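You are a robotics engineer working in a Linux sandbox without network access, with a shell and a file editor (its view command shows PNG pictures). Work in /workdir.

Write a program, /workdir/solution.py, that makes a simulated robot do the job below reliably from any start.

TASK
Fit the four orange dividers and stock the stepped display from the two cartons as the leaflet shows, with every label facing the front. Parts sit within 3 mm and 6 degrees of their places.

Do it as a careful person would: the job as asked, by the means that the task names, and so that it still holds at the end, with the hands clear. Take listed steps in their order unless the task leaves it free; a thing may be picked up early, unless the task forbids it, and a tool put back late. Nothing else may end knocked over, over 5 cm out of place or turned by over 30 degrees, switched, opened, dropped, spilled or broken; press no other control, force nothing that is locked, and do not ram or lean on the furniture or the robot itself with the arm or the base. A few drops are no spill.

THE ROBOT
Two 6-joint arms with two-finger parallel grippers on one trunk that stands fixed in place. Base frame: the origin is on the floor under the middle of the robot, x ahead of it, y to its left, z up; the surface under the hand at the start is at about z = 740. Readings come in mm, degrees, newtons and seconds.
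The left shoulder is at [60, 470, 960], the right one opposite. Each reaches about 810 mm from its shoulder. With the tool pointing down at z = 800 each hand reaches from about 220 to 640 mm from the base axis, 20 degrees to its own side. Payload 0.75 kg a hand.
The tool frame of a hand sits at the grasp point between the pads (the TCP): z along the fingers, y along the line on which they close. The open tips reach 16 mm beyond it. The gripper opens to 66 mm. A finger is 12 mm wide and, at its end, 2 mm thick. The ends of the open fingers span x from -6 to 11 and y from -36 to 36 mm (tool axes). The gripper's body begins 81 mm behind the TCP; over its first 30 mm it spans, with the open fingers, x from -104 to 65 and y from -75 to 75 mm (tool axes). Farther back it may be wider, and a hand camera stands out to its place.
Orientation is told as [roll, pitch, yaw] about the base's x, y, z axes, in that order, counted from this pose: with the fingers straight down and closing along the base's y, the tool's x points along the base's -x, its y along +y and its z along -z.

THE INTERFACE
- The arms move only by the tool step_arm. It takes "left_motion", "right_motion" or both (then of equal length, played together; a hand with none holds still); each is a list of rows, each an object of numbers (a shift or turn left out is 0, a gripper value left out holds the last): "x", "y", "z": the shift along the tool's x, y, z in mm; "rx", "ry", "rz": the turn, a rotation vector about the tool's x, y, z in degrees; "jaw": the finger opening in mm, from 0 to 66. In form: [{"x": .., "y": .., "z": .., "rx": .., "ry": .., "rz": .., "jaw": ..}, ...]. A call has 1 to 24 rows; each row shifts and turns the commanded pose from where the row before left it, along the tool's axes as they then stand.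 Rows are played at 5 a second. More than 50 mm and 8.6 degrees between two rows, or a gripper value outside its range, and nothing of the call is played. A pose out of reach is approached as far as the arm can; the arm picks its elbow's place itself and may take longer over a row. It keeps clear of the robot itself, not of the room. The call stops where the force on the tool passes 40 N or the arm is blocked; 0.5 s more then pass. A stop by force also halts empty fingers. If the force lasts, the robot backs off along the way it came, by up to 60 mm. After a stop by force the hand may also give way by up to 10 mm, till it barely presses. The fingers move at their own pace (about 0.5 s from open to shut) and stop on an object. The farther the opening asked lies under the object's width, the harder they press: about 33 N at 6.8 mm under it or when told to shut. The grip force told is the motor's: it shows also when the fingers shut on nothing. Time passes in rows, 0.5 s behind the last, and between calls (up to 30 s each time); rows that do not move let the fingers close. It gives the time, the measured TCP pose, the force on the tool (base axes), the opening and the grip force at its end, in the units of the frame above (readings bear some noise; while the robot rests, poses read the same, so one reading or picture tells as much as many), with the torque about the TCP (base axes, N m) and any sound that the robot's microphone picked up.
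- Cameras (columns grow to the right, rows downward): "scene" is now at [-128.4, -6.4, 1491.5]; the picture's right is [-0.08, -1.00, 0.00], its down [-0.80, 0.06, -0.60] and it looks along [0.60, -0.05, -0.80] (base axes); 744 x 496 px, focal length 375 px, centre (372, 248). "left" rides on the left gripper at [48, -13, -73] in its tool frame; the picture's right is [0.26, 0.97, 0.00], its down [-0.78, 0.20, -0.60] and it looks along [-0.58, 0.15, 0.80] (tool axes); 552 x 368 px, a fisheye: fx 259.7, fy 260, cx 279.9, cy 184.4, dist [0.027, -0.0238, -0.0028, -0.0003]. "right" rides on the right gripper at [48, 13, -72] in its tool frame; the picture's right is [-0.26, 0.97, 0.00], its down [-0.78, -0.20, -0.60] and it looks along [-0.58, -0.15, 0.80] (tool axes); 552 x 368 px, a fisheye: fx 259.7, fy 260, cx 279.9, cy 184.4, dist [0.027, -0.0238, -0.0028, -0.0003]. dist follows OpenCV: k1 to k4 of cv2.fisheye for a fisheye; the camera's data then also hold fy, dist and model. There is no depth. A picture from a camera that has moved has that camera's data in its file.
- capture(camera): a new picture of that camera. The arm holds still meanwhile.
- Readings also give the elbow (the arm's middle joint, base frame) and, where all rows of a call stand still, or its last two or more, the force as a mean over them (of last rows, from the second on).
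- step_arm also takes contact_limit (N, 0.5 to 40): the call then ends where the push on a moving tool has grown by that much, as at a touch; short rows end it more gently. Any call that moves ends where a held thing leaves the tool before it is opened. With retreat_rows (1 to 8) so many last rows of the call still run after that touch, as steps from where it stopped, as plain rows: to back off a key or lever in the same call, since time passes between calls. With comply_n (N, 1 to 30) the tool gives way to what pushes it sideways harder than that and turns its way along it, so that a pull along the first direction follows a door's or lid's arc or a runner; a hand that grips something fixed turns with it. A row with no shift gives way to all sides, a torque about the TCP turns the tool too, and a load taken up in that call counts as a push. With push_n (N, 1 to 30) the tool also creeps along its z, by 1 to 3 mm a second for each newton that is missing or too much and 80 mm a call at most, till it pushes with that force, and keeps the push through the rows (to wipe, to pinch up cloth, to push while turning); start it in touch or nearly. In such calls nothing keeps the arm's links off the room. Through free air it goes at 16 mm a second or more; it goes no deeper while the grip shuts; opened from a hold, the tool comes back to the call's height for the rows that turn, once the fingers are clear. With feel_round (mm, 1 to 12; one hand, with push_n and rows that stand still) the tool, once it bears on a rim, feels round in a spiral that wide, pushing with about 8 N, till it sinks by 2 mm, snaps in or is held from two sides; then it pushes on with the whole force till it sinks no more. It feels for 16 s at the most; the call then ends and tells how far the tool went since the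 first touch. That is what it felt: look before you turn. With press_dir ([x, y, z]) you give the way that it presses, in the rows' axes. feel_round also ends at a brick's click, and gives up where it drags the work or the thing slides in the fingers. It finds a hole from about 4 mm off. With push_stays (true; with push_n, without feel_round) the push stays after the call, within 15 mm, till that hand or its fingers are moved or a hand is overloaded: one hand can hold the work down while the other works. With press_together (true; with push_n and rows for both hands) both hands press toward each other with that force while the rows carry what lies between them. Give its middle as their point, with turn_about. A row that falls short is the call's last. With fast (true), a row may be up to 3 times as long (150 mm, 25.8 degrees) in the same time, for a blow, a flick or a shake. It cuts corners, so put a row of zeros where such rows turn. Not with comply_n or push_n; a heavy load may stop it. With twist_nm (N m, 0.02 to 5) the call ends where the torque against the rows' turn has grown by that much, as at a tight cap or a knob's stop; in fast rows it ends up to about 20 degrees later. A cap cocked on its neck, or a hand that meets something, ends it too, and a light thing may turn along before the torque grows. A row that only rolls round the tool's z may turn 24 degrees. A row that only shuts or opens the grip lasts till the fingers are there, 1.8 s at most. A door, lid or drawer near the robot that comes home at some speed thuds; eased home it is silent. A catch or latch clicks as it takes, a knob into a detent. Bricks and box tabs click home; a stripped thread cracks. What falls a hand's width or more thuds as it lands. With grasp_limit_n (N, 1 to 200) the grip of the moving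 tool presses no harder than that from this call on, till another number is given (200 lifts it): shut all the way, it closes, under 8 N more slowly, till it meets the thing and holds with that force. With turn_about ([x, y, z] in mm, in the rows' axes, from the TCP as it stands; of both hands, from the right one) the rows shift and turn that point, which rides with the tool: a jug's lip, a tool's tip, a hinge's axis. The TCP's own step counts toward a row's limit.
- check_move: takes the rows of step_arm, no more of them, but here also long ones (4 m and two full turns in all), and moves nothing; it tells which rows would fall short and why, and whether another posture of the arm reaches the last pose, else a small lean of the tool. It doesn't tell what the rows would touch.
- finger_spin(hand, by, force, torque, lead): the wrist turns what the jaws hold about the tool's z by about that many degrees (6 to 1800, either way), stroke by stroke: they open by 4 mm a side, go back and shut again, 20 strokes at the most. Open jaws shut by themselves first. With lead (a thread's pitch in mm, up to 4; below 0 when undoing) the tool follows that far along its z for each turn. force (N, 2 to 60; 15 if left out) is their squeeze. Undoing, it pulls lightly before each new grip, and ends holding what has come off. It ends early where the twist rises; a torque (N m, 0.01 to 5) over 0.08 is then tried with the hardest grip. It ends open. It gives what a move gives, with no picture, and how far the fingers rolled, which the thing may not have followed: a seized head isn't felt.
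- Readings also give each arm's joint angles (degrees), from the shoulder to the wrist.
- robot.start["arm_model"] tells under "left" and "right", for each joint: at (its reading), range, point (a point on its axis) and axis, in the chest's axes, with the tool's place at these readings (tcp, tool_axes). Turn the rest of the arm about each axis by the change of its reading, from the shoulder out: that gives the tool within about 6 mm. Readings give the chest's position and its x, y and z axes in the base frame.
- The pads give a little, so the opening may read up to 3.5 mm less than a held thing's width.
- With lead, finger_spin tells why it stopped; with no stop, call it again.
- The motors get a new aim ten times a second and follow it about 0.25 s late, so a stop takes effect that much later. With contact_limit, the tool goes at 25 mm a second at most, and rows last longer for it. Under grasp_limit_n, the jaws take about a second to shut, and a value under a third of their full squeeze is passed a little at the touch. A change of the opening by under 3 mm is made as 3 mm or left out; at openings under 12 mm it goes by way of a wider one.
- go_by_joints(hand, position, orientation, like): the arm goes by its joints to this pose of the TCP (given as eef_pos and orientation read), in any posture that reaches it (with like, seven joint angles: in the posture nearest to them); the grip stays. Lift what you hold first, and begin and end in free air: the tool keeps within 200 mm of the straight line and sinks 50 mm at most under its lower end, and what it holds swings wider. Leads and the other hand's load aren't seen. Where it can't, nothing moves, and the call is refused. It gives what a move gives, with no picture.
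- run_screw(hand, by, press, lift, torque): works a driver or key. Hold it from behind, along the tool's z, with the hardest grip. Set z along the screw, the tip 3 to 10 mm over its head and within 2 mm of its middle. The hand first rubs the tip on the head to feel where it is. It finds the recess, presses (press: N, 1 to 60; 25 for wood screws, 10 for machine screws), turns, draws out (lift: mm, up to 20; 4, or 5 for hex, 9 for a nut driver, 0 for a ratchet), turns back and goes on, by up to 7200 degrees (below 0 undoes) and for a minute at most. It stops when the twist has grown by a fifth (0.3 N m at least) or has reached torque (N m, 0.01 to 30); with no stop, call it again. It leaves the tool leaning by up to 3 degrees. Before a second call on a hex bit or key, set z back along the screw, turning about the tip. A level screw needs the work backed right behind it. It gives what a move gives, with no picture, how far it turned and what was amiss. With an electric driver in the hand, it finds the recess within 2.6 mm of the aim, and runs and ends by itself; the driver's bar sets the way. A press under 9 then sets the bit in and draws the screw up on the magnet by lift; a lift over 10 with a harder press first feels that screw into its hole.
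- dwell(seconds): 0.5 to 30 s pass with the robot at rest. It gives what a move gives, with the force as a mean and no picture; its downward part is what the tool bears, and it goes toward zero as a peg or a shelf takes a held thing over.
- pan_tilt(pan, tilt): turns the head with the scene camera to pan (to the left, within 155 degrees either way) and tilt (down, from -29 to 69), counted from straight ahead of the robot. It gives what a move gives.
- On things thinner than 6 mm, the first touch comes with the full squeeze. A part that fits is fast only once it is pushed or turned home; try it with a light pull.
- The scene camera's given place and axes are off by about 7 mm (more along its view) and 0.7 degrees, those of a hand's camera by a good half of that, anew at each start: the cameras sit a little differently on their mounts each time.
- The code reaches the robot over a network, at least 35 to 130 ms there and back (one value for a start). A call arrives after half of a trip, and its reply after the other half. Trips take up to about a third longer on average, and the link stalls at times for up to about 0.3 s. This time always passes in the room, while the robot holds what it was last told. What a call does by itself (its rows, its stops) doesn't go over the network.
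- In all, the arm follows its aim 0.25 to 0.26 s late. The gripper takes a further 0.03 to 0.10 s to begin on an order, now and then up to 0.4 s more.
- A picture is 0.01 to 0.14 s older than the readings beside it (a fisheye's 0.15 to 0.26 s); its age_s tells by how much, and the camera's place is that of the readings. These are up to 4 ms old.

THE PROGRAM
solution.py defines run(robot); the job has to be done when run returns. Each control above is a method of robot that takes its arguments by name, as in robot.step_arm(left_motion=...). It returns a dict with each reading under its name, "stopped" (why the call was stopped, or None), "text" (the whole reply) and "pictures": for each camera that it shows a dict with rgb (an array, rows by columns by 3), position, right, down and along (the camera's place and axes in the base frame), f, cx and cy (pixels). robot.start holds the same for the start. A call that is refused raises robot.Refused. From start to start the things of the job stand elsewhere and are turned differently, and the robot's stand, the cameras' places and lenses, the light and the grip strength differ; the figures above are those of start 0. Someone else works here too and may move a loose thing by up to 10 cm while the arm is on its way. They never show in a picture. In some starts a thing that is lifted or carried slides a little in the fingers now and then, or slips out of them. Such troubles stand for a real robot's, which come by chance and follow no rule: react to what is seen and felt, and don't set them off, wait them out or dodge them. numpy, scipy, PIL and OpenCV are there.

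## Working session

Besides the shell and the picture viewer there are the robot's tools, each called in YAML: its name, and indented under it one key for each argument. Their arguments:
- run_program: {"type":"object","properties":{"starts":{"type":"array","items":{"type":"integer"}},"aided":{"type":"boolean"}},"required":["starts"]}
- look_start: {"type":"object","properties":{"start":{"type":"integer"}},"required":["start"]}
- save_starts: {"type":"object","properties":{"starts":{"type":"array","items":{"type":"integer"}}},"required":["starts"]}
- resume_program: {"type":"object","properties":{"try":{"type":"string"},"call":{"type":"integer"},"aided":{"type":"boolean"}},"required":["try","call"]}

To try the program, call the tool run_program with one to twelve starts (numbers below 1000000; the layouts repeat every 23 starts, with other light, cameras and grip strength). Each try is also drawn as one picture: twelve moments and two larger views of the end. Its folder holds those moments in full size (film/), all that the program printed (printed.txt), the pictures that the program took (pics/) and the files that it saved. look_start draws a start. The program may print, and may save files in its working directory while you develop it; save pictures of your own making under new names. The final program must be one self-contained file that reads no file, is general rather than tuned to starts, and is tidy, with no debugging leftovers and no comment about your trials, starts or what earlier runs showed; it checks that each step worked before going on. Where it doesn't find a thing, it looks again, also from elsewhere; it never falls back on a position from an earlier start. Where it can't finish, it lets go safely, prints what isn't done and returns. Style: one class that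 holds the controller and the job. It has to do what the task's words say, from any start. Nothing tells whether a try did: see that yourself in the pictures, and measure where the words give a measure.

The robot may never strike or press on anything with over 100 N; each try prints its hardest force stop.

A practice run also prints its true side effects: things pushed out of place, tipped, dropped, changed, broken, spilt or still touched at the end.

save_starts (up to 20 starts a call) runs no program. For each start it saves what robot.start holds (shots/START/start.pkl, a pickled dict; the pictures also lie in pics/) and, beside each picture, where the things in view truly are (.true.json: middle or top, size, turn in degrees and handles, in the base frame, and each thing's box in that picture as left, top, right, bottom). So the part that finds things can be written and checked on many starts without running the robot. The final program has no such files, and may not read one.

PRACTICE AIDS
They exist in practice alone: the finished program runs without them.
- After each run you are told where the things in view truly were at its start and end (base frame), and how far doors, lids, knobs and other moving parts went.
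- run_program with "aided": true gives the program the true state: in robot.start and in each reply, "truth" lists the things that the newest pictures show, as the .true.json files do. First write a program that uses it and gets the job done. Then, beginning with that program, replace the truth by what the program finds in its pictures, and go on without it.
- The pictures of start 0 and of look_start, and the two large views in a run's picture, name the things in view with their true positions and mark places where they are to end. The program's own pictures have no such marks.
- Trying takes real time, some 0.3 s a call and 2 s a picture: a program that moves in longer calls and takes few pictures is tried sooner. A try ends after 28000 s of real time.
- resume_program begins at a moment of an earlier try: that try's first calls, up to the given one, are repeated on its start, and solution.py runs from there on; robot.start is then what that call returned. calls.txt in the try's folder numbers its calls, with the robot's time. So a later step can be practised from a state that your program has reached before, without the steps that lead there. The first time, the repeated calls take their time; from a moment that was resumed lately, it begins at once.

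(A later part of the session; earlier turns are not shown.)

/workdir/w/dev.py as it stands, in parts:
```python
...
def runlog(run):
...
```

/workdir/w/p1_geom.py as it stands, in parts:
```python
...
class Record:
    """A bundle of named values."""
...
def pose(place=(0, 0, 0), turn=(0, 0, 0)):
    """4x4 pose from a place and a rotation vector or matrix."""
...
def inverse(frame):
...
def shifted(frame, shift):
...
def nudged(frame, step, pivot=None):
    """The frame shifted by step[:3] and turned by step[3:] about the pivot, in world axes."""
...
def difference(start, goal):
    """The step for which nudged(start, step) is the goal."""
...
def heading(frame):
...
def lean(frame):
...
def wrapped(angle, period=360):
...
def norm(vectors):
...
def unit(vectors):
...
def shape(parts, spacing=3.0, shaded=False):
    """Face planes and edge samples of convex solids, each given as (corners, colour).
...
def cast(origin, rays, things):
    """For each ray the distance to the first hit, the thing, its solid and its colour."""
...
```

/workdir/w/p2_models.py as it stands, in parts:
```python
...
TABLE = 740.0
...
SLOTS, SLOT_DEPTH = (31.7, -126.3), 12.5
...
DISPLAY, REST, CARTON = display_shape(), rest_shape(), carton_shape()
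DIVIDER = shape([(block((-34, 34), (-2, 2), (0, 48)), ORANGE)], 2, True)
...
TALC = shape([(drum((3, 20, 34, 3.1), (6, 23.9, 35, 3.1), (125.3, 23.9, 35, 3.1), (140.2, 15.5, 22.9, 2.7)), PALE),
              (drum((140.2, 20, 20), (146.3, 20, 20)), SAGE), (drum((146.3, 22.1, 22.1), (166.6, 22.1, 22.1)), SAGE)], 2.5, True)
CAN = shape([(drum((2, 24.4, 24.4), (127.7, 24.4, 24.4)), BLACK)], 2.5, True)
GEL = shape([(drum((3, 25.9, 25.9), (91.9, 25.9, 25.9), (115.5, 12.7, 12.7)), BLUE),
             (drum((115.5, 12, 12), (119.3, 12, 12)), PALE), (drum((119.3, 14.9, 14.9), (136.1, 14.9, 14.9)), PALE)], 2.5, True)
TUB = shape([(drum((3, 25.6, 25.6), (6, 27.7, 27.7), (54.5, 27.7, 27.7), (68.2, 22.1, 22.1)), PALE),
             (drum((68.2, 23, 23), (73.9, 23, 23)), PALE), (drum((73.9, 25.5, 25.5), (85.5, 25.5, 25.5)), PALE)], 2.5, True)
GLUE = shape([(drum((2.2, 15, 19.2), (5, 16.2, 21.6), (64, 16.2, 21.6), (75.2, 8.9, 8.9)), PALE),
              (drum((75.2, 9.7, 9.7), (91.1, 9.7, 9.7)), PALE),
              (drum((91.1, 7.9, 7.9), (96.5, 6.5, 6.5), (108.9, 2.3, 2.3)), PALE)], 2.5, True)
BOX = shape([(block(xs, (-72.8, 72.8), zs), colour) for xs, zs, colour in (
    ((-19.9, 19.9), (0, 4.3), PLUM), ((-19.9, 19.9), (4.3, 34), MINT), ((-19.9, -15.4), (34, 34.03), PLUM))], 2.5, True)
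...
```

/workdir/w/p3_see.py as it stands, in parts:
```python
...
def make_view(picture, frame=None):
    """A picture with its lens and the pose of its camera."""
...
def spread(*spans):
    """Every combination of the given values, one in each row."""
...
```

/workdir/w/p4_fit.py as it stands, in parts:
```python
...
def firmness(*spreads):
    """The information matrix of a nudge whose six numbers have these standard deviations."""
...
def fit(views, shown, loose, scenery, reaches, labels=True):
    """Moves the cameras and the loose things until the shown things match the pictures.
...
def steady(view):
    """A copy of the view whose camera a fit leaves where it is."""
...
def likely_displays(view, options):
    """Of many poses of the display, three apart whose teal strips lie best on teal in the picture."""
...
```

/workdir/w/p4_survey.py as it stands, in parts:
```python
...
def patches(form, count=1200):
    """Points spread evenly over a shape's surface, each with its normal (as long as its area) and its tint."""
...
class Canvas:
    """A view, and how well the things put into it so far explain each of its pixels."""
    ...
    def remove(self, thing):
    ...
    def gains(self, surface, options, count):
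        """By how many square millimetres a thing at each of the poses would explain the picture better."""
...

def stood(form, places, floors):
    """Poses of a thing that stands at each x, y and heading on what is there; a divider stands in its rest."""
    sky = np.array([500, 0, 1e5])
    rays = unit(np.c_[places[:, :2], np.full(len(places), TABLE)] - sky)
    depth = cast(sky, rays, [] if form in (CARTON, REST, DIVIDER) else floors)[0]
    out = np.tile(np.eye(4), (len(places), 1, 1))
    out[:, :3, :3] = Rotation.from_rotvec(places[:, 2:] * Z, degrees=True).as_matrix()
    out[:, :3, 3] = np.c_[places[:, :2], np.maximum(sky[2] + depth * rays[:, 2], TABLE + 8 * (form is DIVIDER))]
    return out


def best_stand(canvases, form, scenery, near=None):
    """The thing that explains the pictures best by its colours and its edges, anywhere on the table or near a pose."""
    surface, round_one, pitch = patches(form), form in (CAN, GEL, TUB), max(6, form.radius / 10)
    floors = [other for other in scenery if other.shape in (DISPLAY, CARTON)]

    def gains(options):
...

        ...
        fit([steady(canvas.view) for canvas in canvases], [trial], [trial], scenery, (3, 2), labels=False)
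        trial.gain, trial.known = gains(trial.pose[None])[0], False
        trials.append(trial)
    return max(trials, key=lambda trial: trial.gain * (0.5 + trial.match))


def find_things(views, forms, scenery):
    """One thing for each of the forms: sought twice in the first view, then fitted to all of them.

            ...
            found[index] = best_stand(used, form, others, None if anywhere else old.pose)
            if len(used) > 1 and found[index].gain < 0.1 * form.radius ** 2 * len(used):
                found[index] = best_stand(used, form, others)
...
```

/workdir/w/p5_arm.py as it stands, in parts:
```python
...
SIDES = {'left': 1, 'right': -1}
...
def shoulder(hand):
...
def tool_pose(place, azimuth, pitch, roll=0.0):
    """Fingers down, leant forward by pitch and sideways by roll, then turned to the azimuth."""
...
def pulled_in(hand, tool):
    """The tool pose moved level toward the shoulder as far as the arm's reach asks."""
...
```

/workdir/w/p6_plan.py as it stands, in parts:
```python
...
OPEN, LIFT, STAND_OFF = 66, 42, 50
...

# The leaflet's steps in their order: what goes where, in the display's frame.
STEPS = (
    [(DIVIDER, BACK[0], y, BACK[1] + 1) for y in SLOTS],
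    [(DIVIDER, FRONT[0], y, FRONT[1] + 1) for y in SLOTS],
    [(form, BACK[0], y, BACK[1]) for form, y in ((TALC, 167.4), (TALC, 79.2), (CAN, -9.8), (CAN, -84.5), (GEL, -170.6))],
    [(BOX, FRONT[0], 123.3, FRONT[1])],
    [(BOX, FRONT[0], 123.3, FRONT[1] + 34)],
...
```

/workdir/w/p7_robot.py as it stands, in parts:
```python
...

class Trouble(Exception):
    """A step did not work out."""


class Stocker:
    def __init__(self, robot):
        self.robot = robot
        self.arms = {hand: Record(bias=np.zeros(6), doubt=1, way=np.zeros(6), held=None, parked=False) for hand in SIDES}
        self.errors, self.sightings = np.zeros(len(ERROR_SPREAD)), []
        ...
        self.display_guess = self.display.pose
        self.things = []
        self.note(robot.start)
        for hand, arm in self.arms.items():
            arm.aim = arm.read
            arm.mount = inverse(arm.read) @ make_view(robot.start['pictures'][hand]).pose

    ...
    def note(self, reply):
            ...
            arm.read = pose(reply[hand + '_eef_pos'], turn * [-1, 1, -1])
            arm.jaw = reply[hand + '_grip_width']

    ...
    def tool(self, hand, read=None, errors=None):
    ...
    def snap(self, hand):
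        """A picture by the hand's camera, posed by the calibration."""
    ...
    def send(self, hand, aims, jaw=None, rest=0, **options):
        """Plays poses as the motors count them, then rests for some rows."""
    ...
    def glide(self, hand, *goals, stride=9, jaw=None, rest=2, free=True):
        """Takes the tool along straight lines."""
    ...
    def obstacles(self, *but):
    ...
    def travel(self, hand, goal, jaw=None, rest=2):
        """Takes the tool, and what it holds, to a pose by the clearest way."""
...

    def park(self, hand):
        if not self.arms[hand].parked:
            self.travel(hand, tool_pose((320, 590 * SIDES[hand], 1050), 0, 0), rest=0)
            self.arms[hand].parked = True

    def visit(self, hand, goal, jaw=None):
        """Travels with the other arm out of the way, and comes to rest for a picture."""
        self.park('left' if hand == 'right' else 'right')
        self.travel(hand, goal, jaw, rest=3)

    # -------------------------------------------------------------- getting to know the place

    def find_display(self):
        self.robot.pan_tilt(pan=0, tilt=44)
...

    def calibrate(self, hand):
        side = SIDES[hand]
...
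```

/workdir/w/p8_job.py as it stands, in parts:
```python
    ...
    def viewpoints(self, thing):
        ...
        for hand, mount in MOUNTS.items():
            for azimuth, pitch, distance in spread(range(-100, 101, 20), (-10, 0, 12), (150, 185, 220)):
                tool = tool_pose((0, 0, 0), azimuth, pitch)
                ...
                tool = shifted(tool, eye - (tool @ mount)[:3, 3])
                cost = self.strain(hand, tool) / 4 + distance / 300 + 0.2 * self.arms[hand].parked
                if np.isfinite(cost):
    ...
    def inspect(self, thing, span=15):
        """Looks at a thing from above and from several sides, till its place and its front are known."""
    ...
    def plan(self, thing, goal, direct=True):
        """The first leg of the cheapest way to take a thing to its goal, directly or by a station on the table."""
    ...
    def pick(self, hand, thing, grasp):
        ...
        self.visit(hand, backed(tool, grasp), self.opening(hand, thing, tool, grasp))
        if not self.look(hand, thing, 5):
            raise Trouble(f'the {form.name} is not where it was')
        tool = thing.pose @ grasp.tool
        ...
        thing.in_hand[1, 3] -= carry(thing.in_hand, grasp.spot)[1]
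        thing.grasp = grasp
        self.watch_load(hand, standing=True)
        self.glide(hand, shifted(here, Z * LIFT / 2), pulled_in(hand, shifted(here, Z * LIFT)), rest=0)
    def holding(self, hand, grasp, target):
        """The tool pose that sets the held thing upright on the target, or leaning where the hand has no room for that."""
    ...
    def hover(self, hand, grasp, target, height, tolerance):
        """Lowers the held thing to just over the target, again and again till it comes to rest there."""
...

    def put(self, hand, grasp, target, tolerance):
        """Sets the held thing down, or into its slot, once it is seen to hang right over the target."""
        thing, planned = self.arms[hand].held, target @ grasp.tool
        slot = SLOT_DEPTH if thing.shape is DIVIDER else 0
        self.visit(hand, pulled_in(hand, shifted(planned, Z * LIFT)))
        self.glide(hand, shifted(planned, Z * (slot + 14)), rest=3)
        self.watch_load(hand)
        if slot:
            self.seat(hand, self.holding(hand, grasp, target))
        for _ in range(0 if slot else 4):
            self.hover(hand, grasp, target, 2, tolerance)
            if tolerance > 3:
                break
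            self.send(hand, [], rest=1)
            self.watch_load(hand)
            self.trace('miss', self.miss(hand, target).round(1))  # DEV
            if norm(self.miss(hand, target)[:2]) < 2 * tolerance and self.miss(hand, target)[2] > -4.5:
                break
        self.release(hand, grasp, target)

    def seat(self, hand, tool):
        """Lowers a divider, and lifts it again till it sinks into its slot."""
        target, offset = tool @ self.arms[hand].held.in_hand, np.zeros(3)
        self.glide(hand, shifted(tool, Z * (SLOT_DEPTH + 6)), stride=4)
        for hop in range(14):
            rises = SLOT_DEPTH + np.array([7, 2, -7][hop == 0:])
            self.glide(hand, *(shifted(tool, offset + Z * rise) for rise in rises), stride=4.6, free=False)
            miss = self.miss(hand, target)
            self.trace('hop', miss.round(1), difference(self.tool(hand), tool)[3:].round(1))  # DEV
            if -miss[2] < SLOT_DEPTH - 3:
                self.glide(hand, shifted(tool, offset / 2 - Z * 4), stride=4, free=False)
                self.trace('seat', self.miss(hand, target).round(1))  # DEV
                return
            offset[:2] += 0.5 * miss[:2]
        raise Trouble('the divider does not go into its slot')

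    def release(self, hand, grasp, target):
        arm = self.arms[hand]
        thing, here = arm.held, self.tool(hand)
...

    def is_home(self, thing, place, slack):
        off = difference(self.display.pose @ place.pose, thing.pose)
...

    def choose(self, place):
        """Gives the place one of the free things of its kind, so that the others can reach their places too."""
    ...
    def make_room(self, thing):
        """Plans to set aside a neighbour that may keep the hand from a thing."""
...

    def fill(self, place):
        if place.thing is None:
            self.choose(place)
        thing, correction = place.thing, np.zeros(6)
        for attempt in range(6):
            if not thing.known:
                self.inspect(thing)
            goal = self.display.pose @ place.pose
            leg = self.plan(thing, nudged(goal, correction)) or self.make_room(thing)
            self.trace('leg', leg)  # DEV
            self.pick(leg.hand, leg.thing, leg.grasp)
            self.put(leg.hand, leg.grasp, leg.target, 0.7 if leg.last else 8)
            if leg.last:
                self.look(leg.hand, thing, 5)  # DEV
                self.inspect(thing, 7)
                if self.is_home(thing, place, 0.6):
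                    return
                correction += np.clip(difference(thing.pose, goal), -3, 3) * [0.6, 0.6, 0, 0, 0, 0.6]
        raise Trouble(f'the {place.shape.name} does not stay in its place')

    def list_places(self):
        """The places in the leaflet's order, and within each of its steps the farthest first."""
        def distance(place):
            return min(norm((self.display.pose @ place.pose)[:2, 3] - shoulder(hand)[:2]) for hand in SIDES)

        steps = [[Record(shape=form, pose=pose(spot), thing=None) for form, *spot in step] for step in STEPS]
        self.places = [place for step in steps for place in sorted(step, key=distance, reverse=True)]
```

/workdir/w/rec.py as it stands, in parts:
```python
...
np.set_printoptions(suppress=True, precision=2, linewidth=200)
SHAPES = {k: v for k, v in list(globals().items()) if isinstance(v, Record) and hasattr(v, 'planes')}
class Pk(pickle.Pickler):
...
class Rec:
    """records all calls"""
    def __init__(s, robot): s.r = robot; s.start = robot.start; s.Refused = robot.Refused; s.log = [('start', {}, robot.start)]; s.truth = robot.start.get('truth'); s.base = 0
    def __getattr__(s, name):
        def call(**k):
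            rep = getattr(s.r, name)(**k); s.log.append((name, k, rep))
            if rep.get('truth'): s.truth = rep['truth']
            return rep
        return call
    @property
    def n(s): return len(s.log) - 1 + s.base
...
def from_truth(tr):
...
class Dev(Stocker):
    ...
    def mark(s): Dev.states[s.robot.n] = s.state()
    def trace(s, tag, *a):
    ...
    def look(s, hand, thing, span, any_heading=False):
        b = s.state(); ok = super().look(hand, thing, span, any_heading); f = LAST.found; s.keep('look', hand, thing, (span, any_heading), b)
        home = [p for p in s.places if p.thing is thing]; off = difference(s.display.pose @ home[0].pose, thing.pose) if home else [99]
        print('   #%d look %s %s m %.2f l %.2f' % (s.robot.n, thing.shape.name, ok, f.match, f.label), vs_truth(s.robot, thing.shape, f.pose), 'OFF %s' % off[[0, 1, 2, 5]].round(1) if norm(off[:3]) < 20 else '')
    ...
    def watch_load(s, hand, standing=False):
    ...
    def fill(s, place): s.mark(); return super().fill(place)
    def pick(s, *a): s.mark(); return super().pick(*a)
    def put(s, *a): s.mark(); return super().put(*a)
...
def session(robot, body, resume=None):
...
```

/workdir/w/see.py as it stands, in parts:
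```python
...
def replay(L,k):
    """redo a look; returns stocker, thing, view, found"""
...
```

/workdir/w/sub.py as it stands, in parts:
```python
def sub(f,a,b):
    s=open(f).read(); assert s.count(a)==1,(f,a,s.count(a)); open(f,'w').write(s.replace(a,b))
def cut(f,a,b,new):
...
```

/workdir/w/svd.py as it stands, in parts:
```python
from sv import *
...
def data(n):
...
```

```bash
cd /workdir/w; export OMP_NUM_THREADS=1 OPENBLAS_NUM_THREADS=1; python3 - <<'E'
from sub import *
sub('p4_survey.py',"trial.gain * (0.5 + trial.match)","trial.gain * (0.5 + trial.match * form.shaded)")
sub('p4_survey.py',"0.1 * form.radius ** 2 * len(used)","0.06 * form.radius ** 2 * len(used)")
E
(python3 svt.py "STARTS[5:]" "[0,2,3,4,6,7,8]" a.png > o.txt 2>&1) & timeout 550 python3 svt.py "STARTS[:5]" "[0,2,3,4,6,7,8]" b.png | sed 's,/0\.[0-9]*,,g'; wait; sed 's,/0\.[0-9]*,,g' o.txt
```

```text
1 23s shal 4,0° shal 8,-1° talc 3,6° talc 3,0° gel 2 spra 1 spra 3 toot 0,0° toot 3,0° swab 2 swab 2 glue 3,13° divi 1,0° shel 1,1° shel 1,0° shel 1,0° shel 2,0°
2 20s shal 6,-1° shal 9,1° talc 1,-17° talc 1,0° gel 1 spra 4 spra 1 toot 2,0° toot 2,0° swab 1 swab 2 glue 12,-12° divi 10,-1° shel 1,1° shel 1,0° shel 1,2° shel 1,2°
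3 21s shal 16,1° shal 10,1° talc 0,-22° talc 2,7° gel 1 spra 2 spra 1 toot 1,1° toot 5,0° swab 2 swab 1 glue 2,14° divi 11,1° shel 1,1° shel 1,1° shel 1,0° shel 1,0°
4 19s shal 2,-4° shal 3,2° talc 1,1° talc 1,-3° gel 1 spra 2 spra 0 toot 1,0° toot 0,0° swab 4 swab 1 glue 3,-1° divi 3,0° shel 1,0° shel 1,0° shel 1,0° shel 1,0°
7 21s shal 5,0° shal 5,3° talc 2,3° talc 2,6° gel 2 spra 3 spra 1 toot 2,0° toot 1,0° swab 2 swab 2 glue 3,-8° divi 2,0° shel 1,0° shel 1,0° shel 1,0° shel 2,2°
9 23s shal 2,1° shal 10,1° talc 0,6° talc 5,5° gel 4 spra 4 spra 1 toot 2,0° toot 1,0° swab 4 swab 6 glue 2,-27° divi 2,0° shel 3,0° shel 0,1° shel 2,0° shel 1,-1°
12 22s shal 1,1° shal 8,3° talc 3,-9° talc 4,4° gel 1 spra 4 spra 1 toot 2,0° toot 1,1° swab 1 swab 1 glue 4,-4° divi 3,0° shel 1,0° shel 2,0° shel 2,0° shel 3,0°
16 20s shal 3,0° shal 20,-10° talc 2,13° talc 1,0° gel 2 spra 2 spra 3 toot 1,0° toot 2,0° swab 3 swab 1 glue 2,-14° divi 16,0° shel 1,0° shel 4,0° shel 3,0° shel 2,0°
19 21s shal 8,0° shal 2,2° talc 3,0° talc 6,9° gel 6 spra 5 spra 7 toot 2,0° toot 2,0° swab 5 swab 6 glue 5,-10° divi 3,-1° shel 3,0° shel 3,0° shel 1,-3° shel 2,0°
22 21s shal 3,4° shal 3,1° talc 1,1° talc 1,-4° gel 1 spra 3 spra 1 toot 1,0° toot 0,0° swab 2 swab 0 glue 9,-19° divi 2,0° shel 1,0° shel 1,0° shel 1,0° shel 1,1°
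```

```bash
cd /workdir/w; export OMP_NUM_THREADS=1 OPENBLAS_NUM_THREADS=1; cat > t.py <<'E'
from svt import *
for n in eval(sys.argv[1]):
    s,views,th=data(n); C=[Canvas(views[k],s.obstacles()[:2]) for k in (0,2,3,4,6,7,8)]; out=[]
    for c in C:
        for t in th:
            if t.shape not in (CARTON,REST): c.add(t)
    for t in th:
        if t.shape in(CARTON,REST):
            sf=patches(t.shape); place=np.r_[t.pose[:2,3],heading(t.pose)]
            for step in (8,8,5,5,3,3,1.5):
                P=place+step*spread((0,-1,1),(0,-1,1),(0,-.5,.5)); place=P[sum(c.gains(sf,stood(t.shape,P,[]),9999) for c in C).argmax()]
            p=stood(t.shape,place[None],[])[0]; o='%s'%difference(t.pose,p)[[0,1,5]].round()
            tr=Record(shape=t.shape,pose=p,guess=p,firm=firmness(3,3,.01,.01,.01,5)); fit([steady(c.view) for c in C],[tr],[tr],s.obstacles()[:2]+[x for x in th if x is not t],(6,4,3,2),labels=False)
            out.append(o+'>%s'%difference(t.pose,tr.pose)[[0,1,5]].round())
    print(n,*out,flush=True)
E
python3 t.py "STARTS[:5]" > o.txt & python3 t.py "STARTS[5:]"; wait; cat o.txt
```

```text
9 [2. 2. 2.]>[2. 1. 2.] [ 2. -2. -1.]>[-0. -2.  1.] [-11.   2.   6.]>[-9.  2.  4.]
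12 [ 3. -2.  1.]>[ 3. -2.  1.] [2. 0. 2.]>[2. 1. 2.] [-3. -2.  2.]>[-3. -2.  1.]
16 [-8. 12. -1.]>[-7. 12. -1.] [-4. -2.  0.]>[-2. -2. -0.] [-6. -2.  6.]>[-5. -2.  5.]
19 [ 4.  0. -2.]>[ 3. -0. -2.] [-6.  2.  2.]>[-4.  2.  2.] [-2. -2.  3.]>[ 1. -3.  1.]
22 [2. 0. 0.]>[ 1. -0. -0.] [8. 3. 2.]>[7. 3. 0.] [-4.  2.  3.]>[-1. -3.  0.]
1 [ 0. -2.  1.]>[-0. -1.  0.] [-4. -2.  2.]>[-3. -3.  1.] [ -2. -10.   1.]>[ 2. -9.  0.]
2 [ 2. -8. -2.]>[ 3. -8. -0.] [ 2. -2.  2.]>[ 1. -2.  2.] [-4.  4. -2.]>[-3.  5. -1.]
3 [ 5. -8. -1.]>[ 4. -7. -0.] [11. -3.  1.]>[10. -3.  1.] [-14.   3.   1.]>[-14.   1.   0.]
4 [ 2. -4. -1.]>[ 2. -2. -1.] [ 0.  3. -2.]>[ 1.  3. -2.] [-3.  0.  3.]>[-1. -1.  2.]
7 [ 2. -2.  0.]>[ 0. -1.  1.] [-3.  0.  2.]>[-3.  0.  2.] [-6.  0.  3.]>[-2. -2.  1.]
```

```bash
cd /workdir/w; export OMP_NUM_THREADS=1 OPENBLAS_NUM_THREADS=1; python3 - <<'E'
from sub import *
# survey details
cut('p4_survey.py','def stood(','def best_stand','''def stood(form, places, floors):
    """Poses of a thing that stands at each x, y and heading on what is there; a divider stands in a slot."""
    sky = np.array([500, 0, 1e5])
    rays = unit(np.c_[places[:, :2], np.full(len(places), TABLE)] - sky)
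    heights = np.maximum(sky[2] + rays[:, 2] * cast(sky, rays, [] if form in (CARTON, REST) else floors)[0], TABLE)
    out = np.tile(np.eye(4), (len(places), 1, 1))
    out[:, :3, :3] = Rotation.from_rotvec(places[:, 2:] * Z, degrees=True).as_matrix()
    out[:, :3, 3] = np.c_[places[:, :2], np.maximum(heights - SLOT_DEPTH, TABLE + 8) if form is DIVIDER else heights]
    return out


''')
sub('p4_survey.py',"floors = [other for other in scenery if other.shape in (DISPLAY, CARTON)]","floors = [other for other in scenery if other.shape in (DISPLAY, CARTON) or getattr(other, 'home', False)]")
sub('p4_survey.py',"trial.gain, trial.known = gains(trial.pose[None])[0], False","trial.gain, trial.known, trial.home = gains(trial.pose[None])[0], False, False")
sub('p6_plan.py',"# The leaflet's steps in their order","""STOCK = [CARTON] * 2 + [TALC] * 2 + [GEL] + [CAN] * 2 + [BOX] * 2 + [TUB] * 2 + [GLUE, REST] + [DIVIDER] * 4
# The leaflet's steps in their order""")
sub('p7_robot.py',"""

class Trouble(""","""# Views for the survey: x, y to the arm's side, height, azimuth outward, pitch.
SURVEY_VIEWS = ((350, 170, 1010, -35, -8), (460, 270, 1010, 40, 0), (520, 480, 1010, -40, 0))


class Trouble(""")
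sub('p7_robot.py',"held=None, parked=False) for","held=None, parked=False, lost=False)\n                     for")
sub('p7_robot.py',"        self.things = []\n","        self.things, self.places, self.head = [], [], np.eye(4)\n")
sub('p7_robot.py',"            arm.jaw = reply[hand + '_grip_width']","            arm.jaw, arm.reply = reply[hand + '_grip_width'], {key: reply[hand + key] for key in ('_eef_pos', '_orientation', '_joint angles')}")
sub('p7_robot.py',"                arm.aim = arm.read\n                print","                arm.aim, arm.lost = arm.read, True\n                print")
cut('p7_robot.py','    def park(self','    def visit','''    def park(self, hand):
        """Takes the arm out of the way; there, after a stop, it is given a known aim again."""
        arm = self.arms[hand]
        if not arm.parked:
            self.travel(hand, tool_pose((320, 590 * SIDES[hand], 1050), 0, 0), rest=0)
            arm.parked = True
        if arm.lost:
            arm.aim, arm.lost, arm.bias = arm.read, False, np.zeros(6)
            self.note(self.robot.go_by_joints(hand=hand, position=list(arm.reply['_eef_pos']), orientation=list(arm.reply['_orientation']),
                                              like=list(arm.reply['_joint angles'])))

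''')
cut('p7_robot.py','    def find_display(self','    def calibrate','''    def overview(self):
        """A picture by the head's camera with both arms out of its way."""
        for hand in SIDES:
            self.park(hand)
        return make_view(self.robot.capture(camera='scene')['pictures']['scene'])

    def find_display(self):
        options = np.array([pose((x, y, TABLE), Z * turn) for x in range(420, 660, 3)
                            for y in range(-200, 201, 6) for turn in (-6, -3, 0, 3, 6)])
        for pan, tilt in ((0, 44), (0, 52), (12, 44), (-12, 44)):
            self.robot.pan_tilt(pan=pan, tilt=tilt)
            view = self.overview()
            for option in likely_displays(view, options):
                display = Record(shape=DISPLAY, pose=option, guess=option, firm=firmness(30, 30, 0.01, 0.01, 0.01, 4))
                fit([steady(view)], [display], [display], [display], (5, 5, 3, 3, 2, 2))
                if display.match > getattr(self.display, 'match', 0.35):
                    self.display, self.display_guess = display, display.pose
            if hasattr(self.display, 'match'):
                return
        raise Trouble('the display is not in sight')

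    def survey(self, close=True):
        """Finds everything that is not yet in its place, by the head's camera and, if close, by those of the hands."""
        view = self.overview()
        view.pose = view.guess = self.display.pose @ inverse(self.display_guess) @ view.pose
        view.firm, views = firmness(12, 12, 12, 1, 1, 1), [view]
        self.things, wanted = [thing for thing in self.things if thing.home], list(STOCK)
        fit(views, [self.display], [], self.obstacles(), (5, 5, 3, 3, 2, 2))
        for hand, side in SIDES.items() if close else ():
            for x, y, z, azimuth, pitch in SURVEY_VIEWS:
                self.visit(hand, pulled_in(hand, tool_pose((x, y * side, z), azimuth * side, pitch)), OPEN)
                views.append(self.snap(hand))
        for thing in self.things:
            wanted.remove(thing.shape)
        self.things += find_things(views, wanted, self.obstacles())
        for place in self.places:
            place.thing = place.thing if place.thing in self.things else None

''')
sub('p7_robot.py',"self.things, self.places, self.head = [], [], np.eye(4)","self.things, self.places = [], []")
# job
sub('p8_job.py',"spread(range(-100, 101, 20), (-10, 0, 12), (150, 185, 220))","spread(range(-100, 101, 20), (-10, 0, 12, 28, 44), (150, 185, 220))")
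sub('p8_job.py',"+ distance / 300 + 0.2 * self.arms[hand].parked","+ distance / 300 + max(0, pitch - 12) / 25 + 0.2 * self.arms[hand].parked")
sub('p8_job.py',"if not self.look(hand, thing, 5):\n            raise","if not self.look(hand, thing, 7):\n            raise")
cut('p8_job.py','    def put(self','    def release','''    def put(self, hand, grasp, target, tolerance):
        """Sets the held thing down, or into its slot, once it is seen to hang right over the target."""
        thing, planned = self.arms[hand].held, target @ grasp.tool
        slot = SLOT_DEPTH + 4 if thing.shape is DIVIDER else 0
        self.visit(hand, pulled_in(hand, shifted(planned, Z * LIFT)))
        self.glide(hand, shifted(planned, Z * (slot + 14)), rest=3)
        self.watch_load(hand)
        for _ in range(4):
            if slot:
                self.seat(hand, self.holding(hand, grasp, target))
            else:
                self.hover(hand, grasp, target, 2, tolerance)
            self.send(hand, [], rest=1)
            self.watch_load(hand)
            miss = self.miss(hand, target)
            self.trace('miss', miss.round(1))  # DEV
            if miss[2] > -4.5 and (lean(thing.pose) < 5 if slot else norm(miss[:2]) < 2 * tolerance):
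                break
        self.release(hand, grasp, target)

    def seat(self, hand, tool):
        """Lowers a divider, and lifts it again till it sinks into its slot."""
        target, offset = tool @ self.arms[hand].held.in_hand, np.zeros(3)
        self.glide(hand, shifted(tool, Z * (SLOT_DEPTH + 6)), stride=4, free=False)
        for hop in range(14):
            rises = SLOT_DEPTH + np.array([7, 2, -7][hop == 0:])
            self.glide(hand, *(shifted(tool, offset + Z * rise) for rise in rises), stride=4.6, free=False)
            miss = self.miss(hand, target)
            self.trace('hop', miss.round(1), difference(self.tool(hand), tool)[3:].round(1))  # DEV
            if -miss[2] < SLOT_DEPTH - 3:
                self.glide(hand, shifted(tool, offset / 2 - Z * 4), stride=4, free=False)
                self.trace('seat', self.miss(hand, target).round(1))  # DEV
                if self.miss(hand, target)[2] > -4.5:
                    return
            offset[:2] += 0.5 * miss[:2]
        raise Trouble('the divider does not go into its slot')

''')
cut('p8_job.py','    def is_home(self','    def choose','''    def is_home(self, thing, place, tolerance):
        """Whether a thing is within so many millimetres and twice as many degrees of a place; a slot guides its divider."""
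        off = difference(self.display.pose @ place.pose, thing.pose)
        tolerance = 4 if thing.shape is DIVIDER else tolerance
        return norm(off[:2]) < tolerance and abs(off[2]) < 3 and abs(wrapped(off[5], thing.shape.period)) < 2 * tolerance

''')
cut('p8_job.py','    def fill(self',None,'''    def fill(self, place):
        """Brings a thing to the place, and takes it up again till it is seen to stand there exactly."""
        if place.thing is None:
            self.choose(place)
        thing, correction, misses = place.thing, np.zeros(6), 0
        for _ in range(9):
            if not thing.known:
                self.inspect(thing)
            if self.is_home(thing, place, min(1.3 + 0.25 * misses, 2.3)):
                thing.home = True
                return
            goal = self.display.pose @ place.pose
            leg = self.plan(thing, nudged(goal, correction)) or self.make_room(thing)
            self.trace('leg', leg)  # DEV
            self.pick(leg.hand, leg.thing, leg.grasp)
            self.put(leg.hand, leg.grasp, leg.target, 0.7 if leg.last else 6)
            if leg.last:
                if thing.shape is not DIVIDER or not self.look(leg.hand, thing, 5):
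                    self.inspect(thing, 7)
                correction += np.clip(difference(thing.pose, goal), -3, 3) * [0.5, 0.5, 0, 0, 0, 0.5] * (thing.shape is not DIVIDER)
                misses += 1
        raise Trouble(f'the {place.shape.name} does not stay in its place')

    def list_places(self):
        """The places in the leaflet's order, and within each of its steps the farthest first."""
        def distance(place):
            return min(norm((self.display.pose @ place.pose)[:2, 3] - shoulder(hand)[:2]) for hand in SIDES)

        steps = [[Record(shape=form, pose=pose(spot), thing=None, troubles=0) for form, *spot in step] for step in STEPS]
        self.places = [place for step in steps for place in sorted(step, key=distance, reverse=True)]

    def open_places(self):
        return [place for place in self.places if not (place.thing and place.thing.home)]

    def recheck(self):
        """Looks once more at everything in the display that nothing lies on."""
        for place in self.places:
            covered = any(np.allclose(other.pose[:3, 3], place.pose[:3, 3] + Z * BOX.high[2], atol=1) for other in self.places)
            if place.thing and place.thing.home and not covered:
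                place.thing.home = False
                self.inspect(place.thing, 7)
                place.thing.home = self.is_home(place.thing, place, 2.6)

    def let_go(self, hand):
        """Puts back what the hand still holds, and takes the hand clear."""
        arm = self.arms[hand]
        thing = arm.held
        if thing and arm.jaw > thing.grasp.width - (8 if thing.grasp.width > 10 else 3):
            self.glide(hand, pulled_in(hand, shifted(self.tool(hand), Z * 25)), free=False)
            self.put(hand, thing.grasp, thing.origin, 6)
        elif not arm.parked:
            here, arm.held = self.tool(hand), None
            self.things = [other for other in self.things if other is not thing]
            self.send(hand, [], min(max(arm.jaw + 12, 30), OPEN), rest=3)
            self.glide(hand, pulled_in(hand, shifted(here @ pose(-20 * Z), Z * 30)), free=False)
        self.park(hand)

    def work(self):
        """Fills the places in their order; after any trouble it frees the hands and surveys the table anew."""
        checked = fresh = False
        for _ in range(60):
            waiting = [place for place in self.open_places() if place.troubles < 5]
            if not waiting and checked:
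                return
            try:
                if not fresh:
                    for hand in SIDES:
                        self.let_go(hand)
                    self.survey()
                    fresh = True
                if waiting:
                    checked = False
                    self.fill(waiting[0])
                else:
                    self.recheck()
                    checked = True
            except Trouble as trouble:
                print(f'Looking again: {trouble}.')
                fresh = False
                for place in waiting[:1]:
                    place.troubles += 1

    def run(self):
        self.find_display()
        self.survey(close=False)
        for hand in SIDES:
            self.calibrate(hand)
        self.list_places()
        self.work()
        for hand in SIDES:
            self.let_go(hand)
        for place in self.open_places():
            print(f'Not done: the {place.shape.name} at {place.pose[:2, 3]} in the display.')
''')
sub('p8_job.py',"        thing.grasp = grasp\n","        thing.grasp, thing.origin = grasp, thing.pose\n")
sub('rec.py',"if isinstance(v, Record) and hasattr(v, 'planes')}","if isinstance(v, Record) and hasattr(v, 'planes')}")
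sub('rec.py',"    def pick(s, *a)","""    def survey(s, close=True):
        s.mark(); n = s.robot.n; super().survey(close); tr = from_truth(s.robot.seen.values()); out = []
        for f in s.things:
            c = [norm(t.pose[:2, 3] - f.pose[:2, 3]) for t in tr if t.shape is f.shape]
            if not f.home: out.append('%s %s' % (getattr(f.shape, 'name', 'box')[:4], '%.0f' % min(c) if c else f.pose[:3, 3].round()))
        print('#%d survey' % n, *out)
    def pick(s, *a)""")
sub('rec.py',"s.base = 0\n","s.base = 0; s.seen = {}\n")
sub('rec.py',"if rep.get('truth'): s.truth = rep['truth']\n","""if rep.get('truth'):
                s.truth = rep['truth']
                if k.get('camera') == 'scene': s.seen = dict(enumerate(s.truth))
""")
sub('rec.py',"home = [p for p in s.places if p.thing is thing]","home = [p for p in s.places if p.thing is thing]")
E
cat > e9.py <<'E'
def body(r, s):
    if not s.places: return s.run()
    s.work()
    for h in SIDES: s.let_go(h)
    print('open', [p.shape.name for p in s.open_places()])
def run(robot): session(robot, body, RESUME)
RESUME = None
E
cat > t.py <<'E'
from see import *
ims=[]
for run,want in (('016_start3',(57,60,65,70,77,80,82)),('016_start7',(58,62)),('016_start16',(63,67,72,78)),('016_start22',(78,))):
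    L=runlog(run)
    for k in L['looks']:
        if k['n'] in want:
            s,t,got=replay(L,k); f=got.found; print(run,k['n'],k['kind'],'%.2f'%f.match,difference(k['after'],f.pose).round(1))
E
python3 t.py; ./mk.sh rec.py e9.py
```

```text
016_start3 57 look 0.55 [ 2.1 -0.4  0.4 -1.2  0.   0.3]
016_start3 60 look 0.49 [-0.   0.1 -0.   0.1 -0.   0.1]
016_start3 65 held 0.47 [ 0.   0.1  1.2  0.   0.1 -0.1]
016_start3 70 held 0.36 [ 0.1  0.   0.1  0.1 -0.1 -0. ]
016_start3 77 look 0.47 [-0.1 -1.4  0.2  4.7 -0.  -0.3]
016_start3 80 look 0.39 [ 0.8 -2.4 -0.4  4.3  0.   0.8]
016_start3 82 look 0.57 [ 1.6 -2.2 -0.8  4.7  0.   0.3]
016_start7 58 look 0.51 [ 0.  -0.6  0.2 -0.5 -0.  -0.2]
016_start7 62 look 0.38 [ 0.2 -1.1  0.8  1.4  0.   0.1]
016_start16 63 look 0.39 [ 0.5 -1.   0.2 -1.9  0.   0.3]
016_start16 67 held 0.28 [ 0.1  0.1  0.1  0.2 -0.2  0. ]
016_start16 72 held 0.53 [ 0.4 -0.   0.3 -0.  -0.5  0.1]
016_start16 78 look 0.39 [-0.1  0.3 -1.2  0.7 -0.  -0.2]
016_start22 78 look 0.51 [ 0.  -0.1 -0.1 -0.2  0.   0.1]
1709 ../solution.py
```

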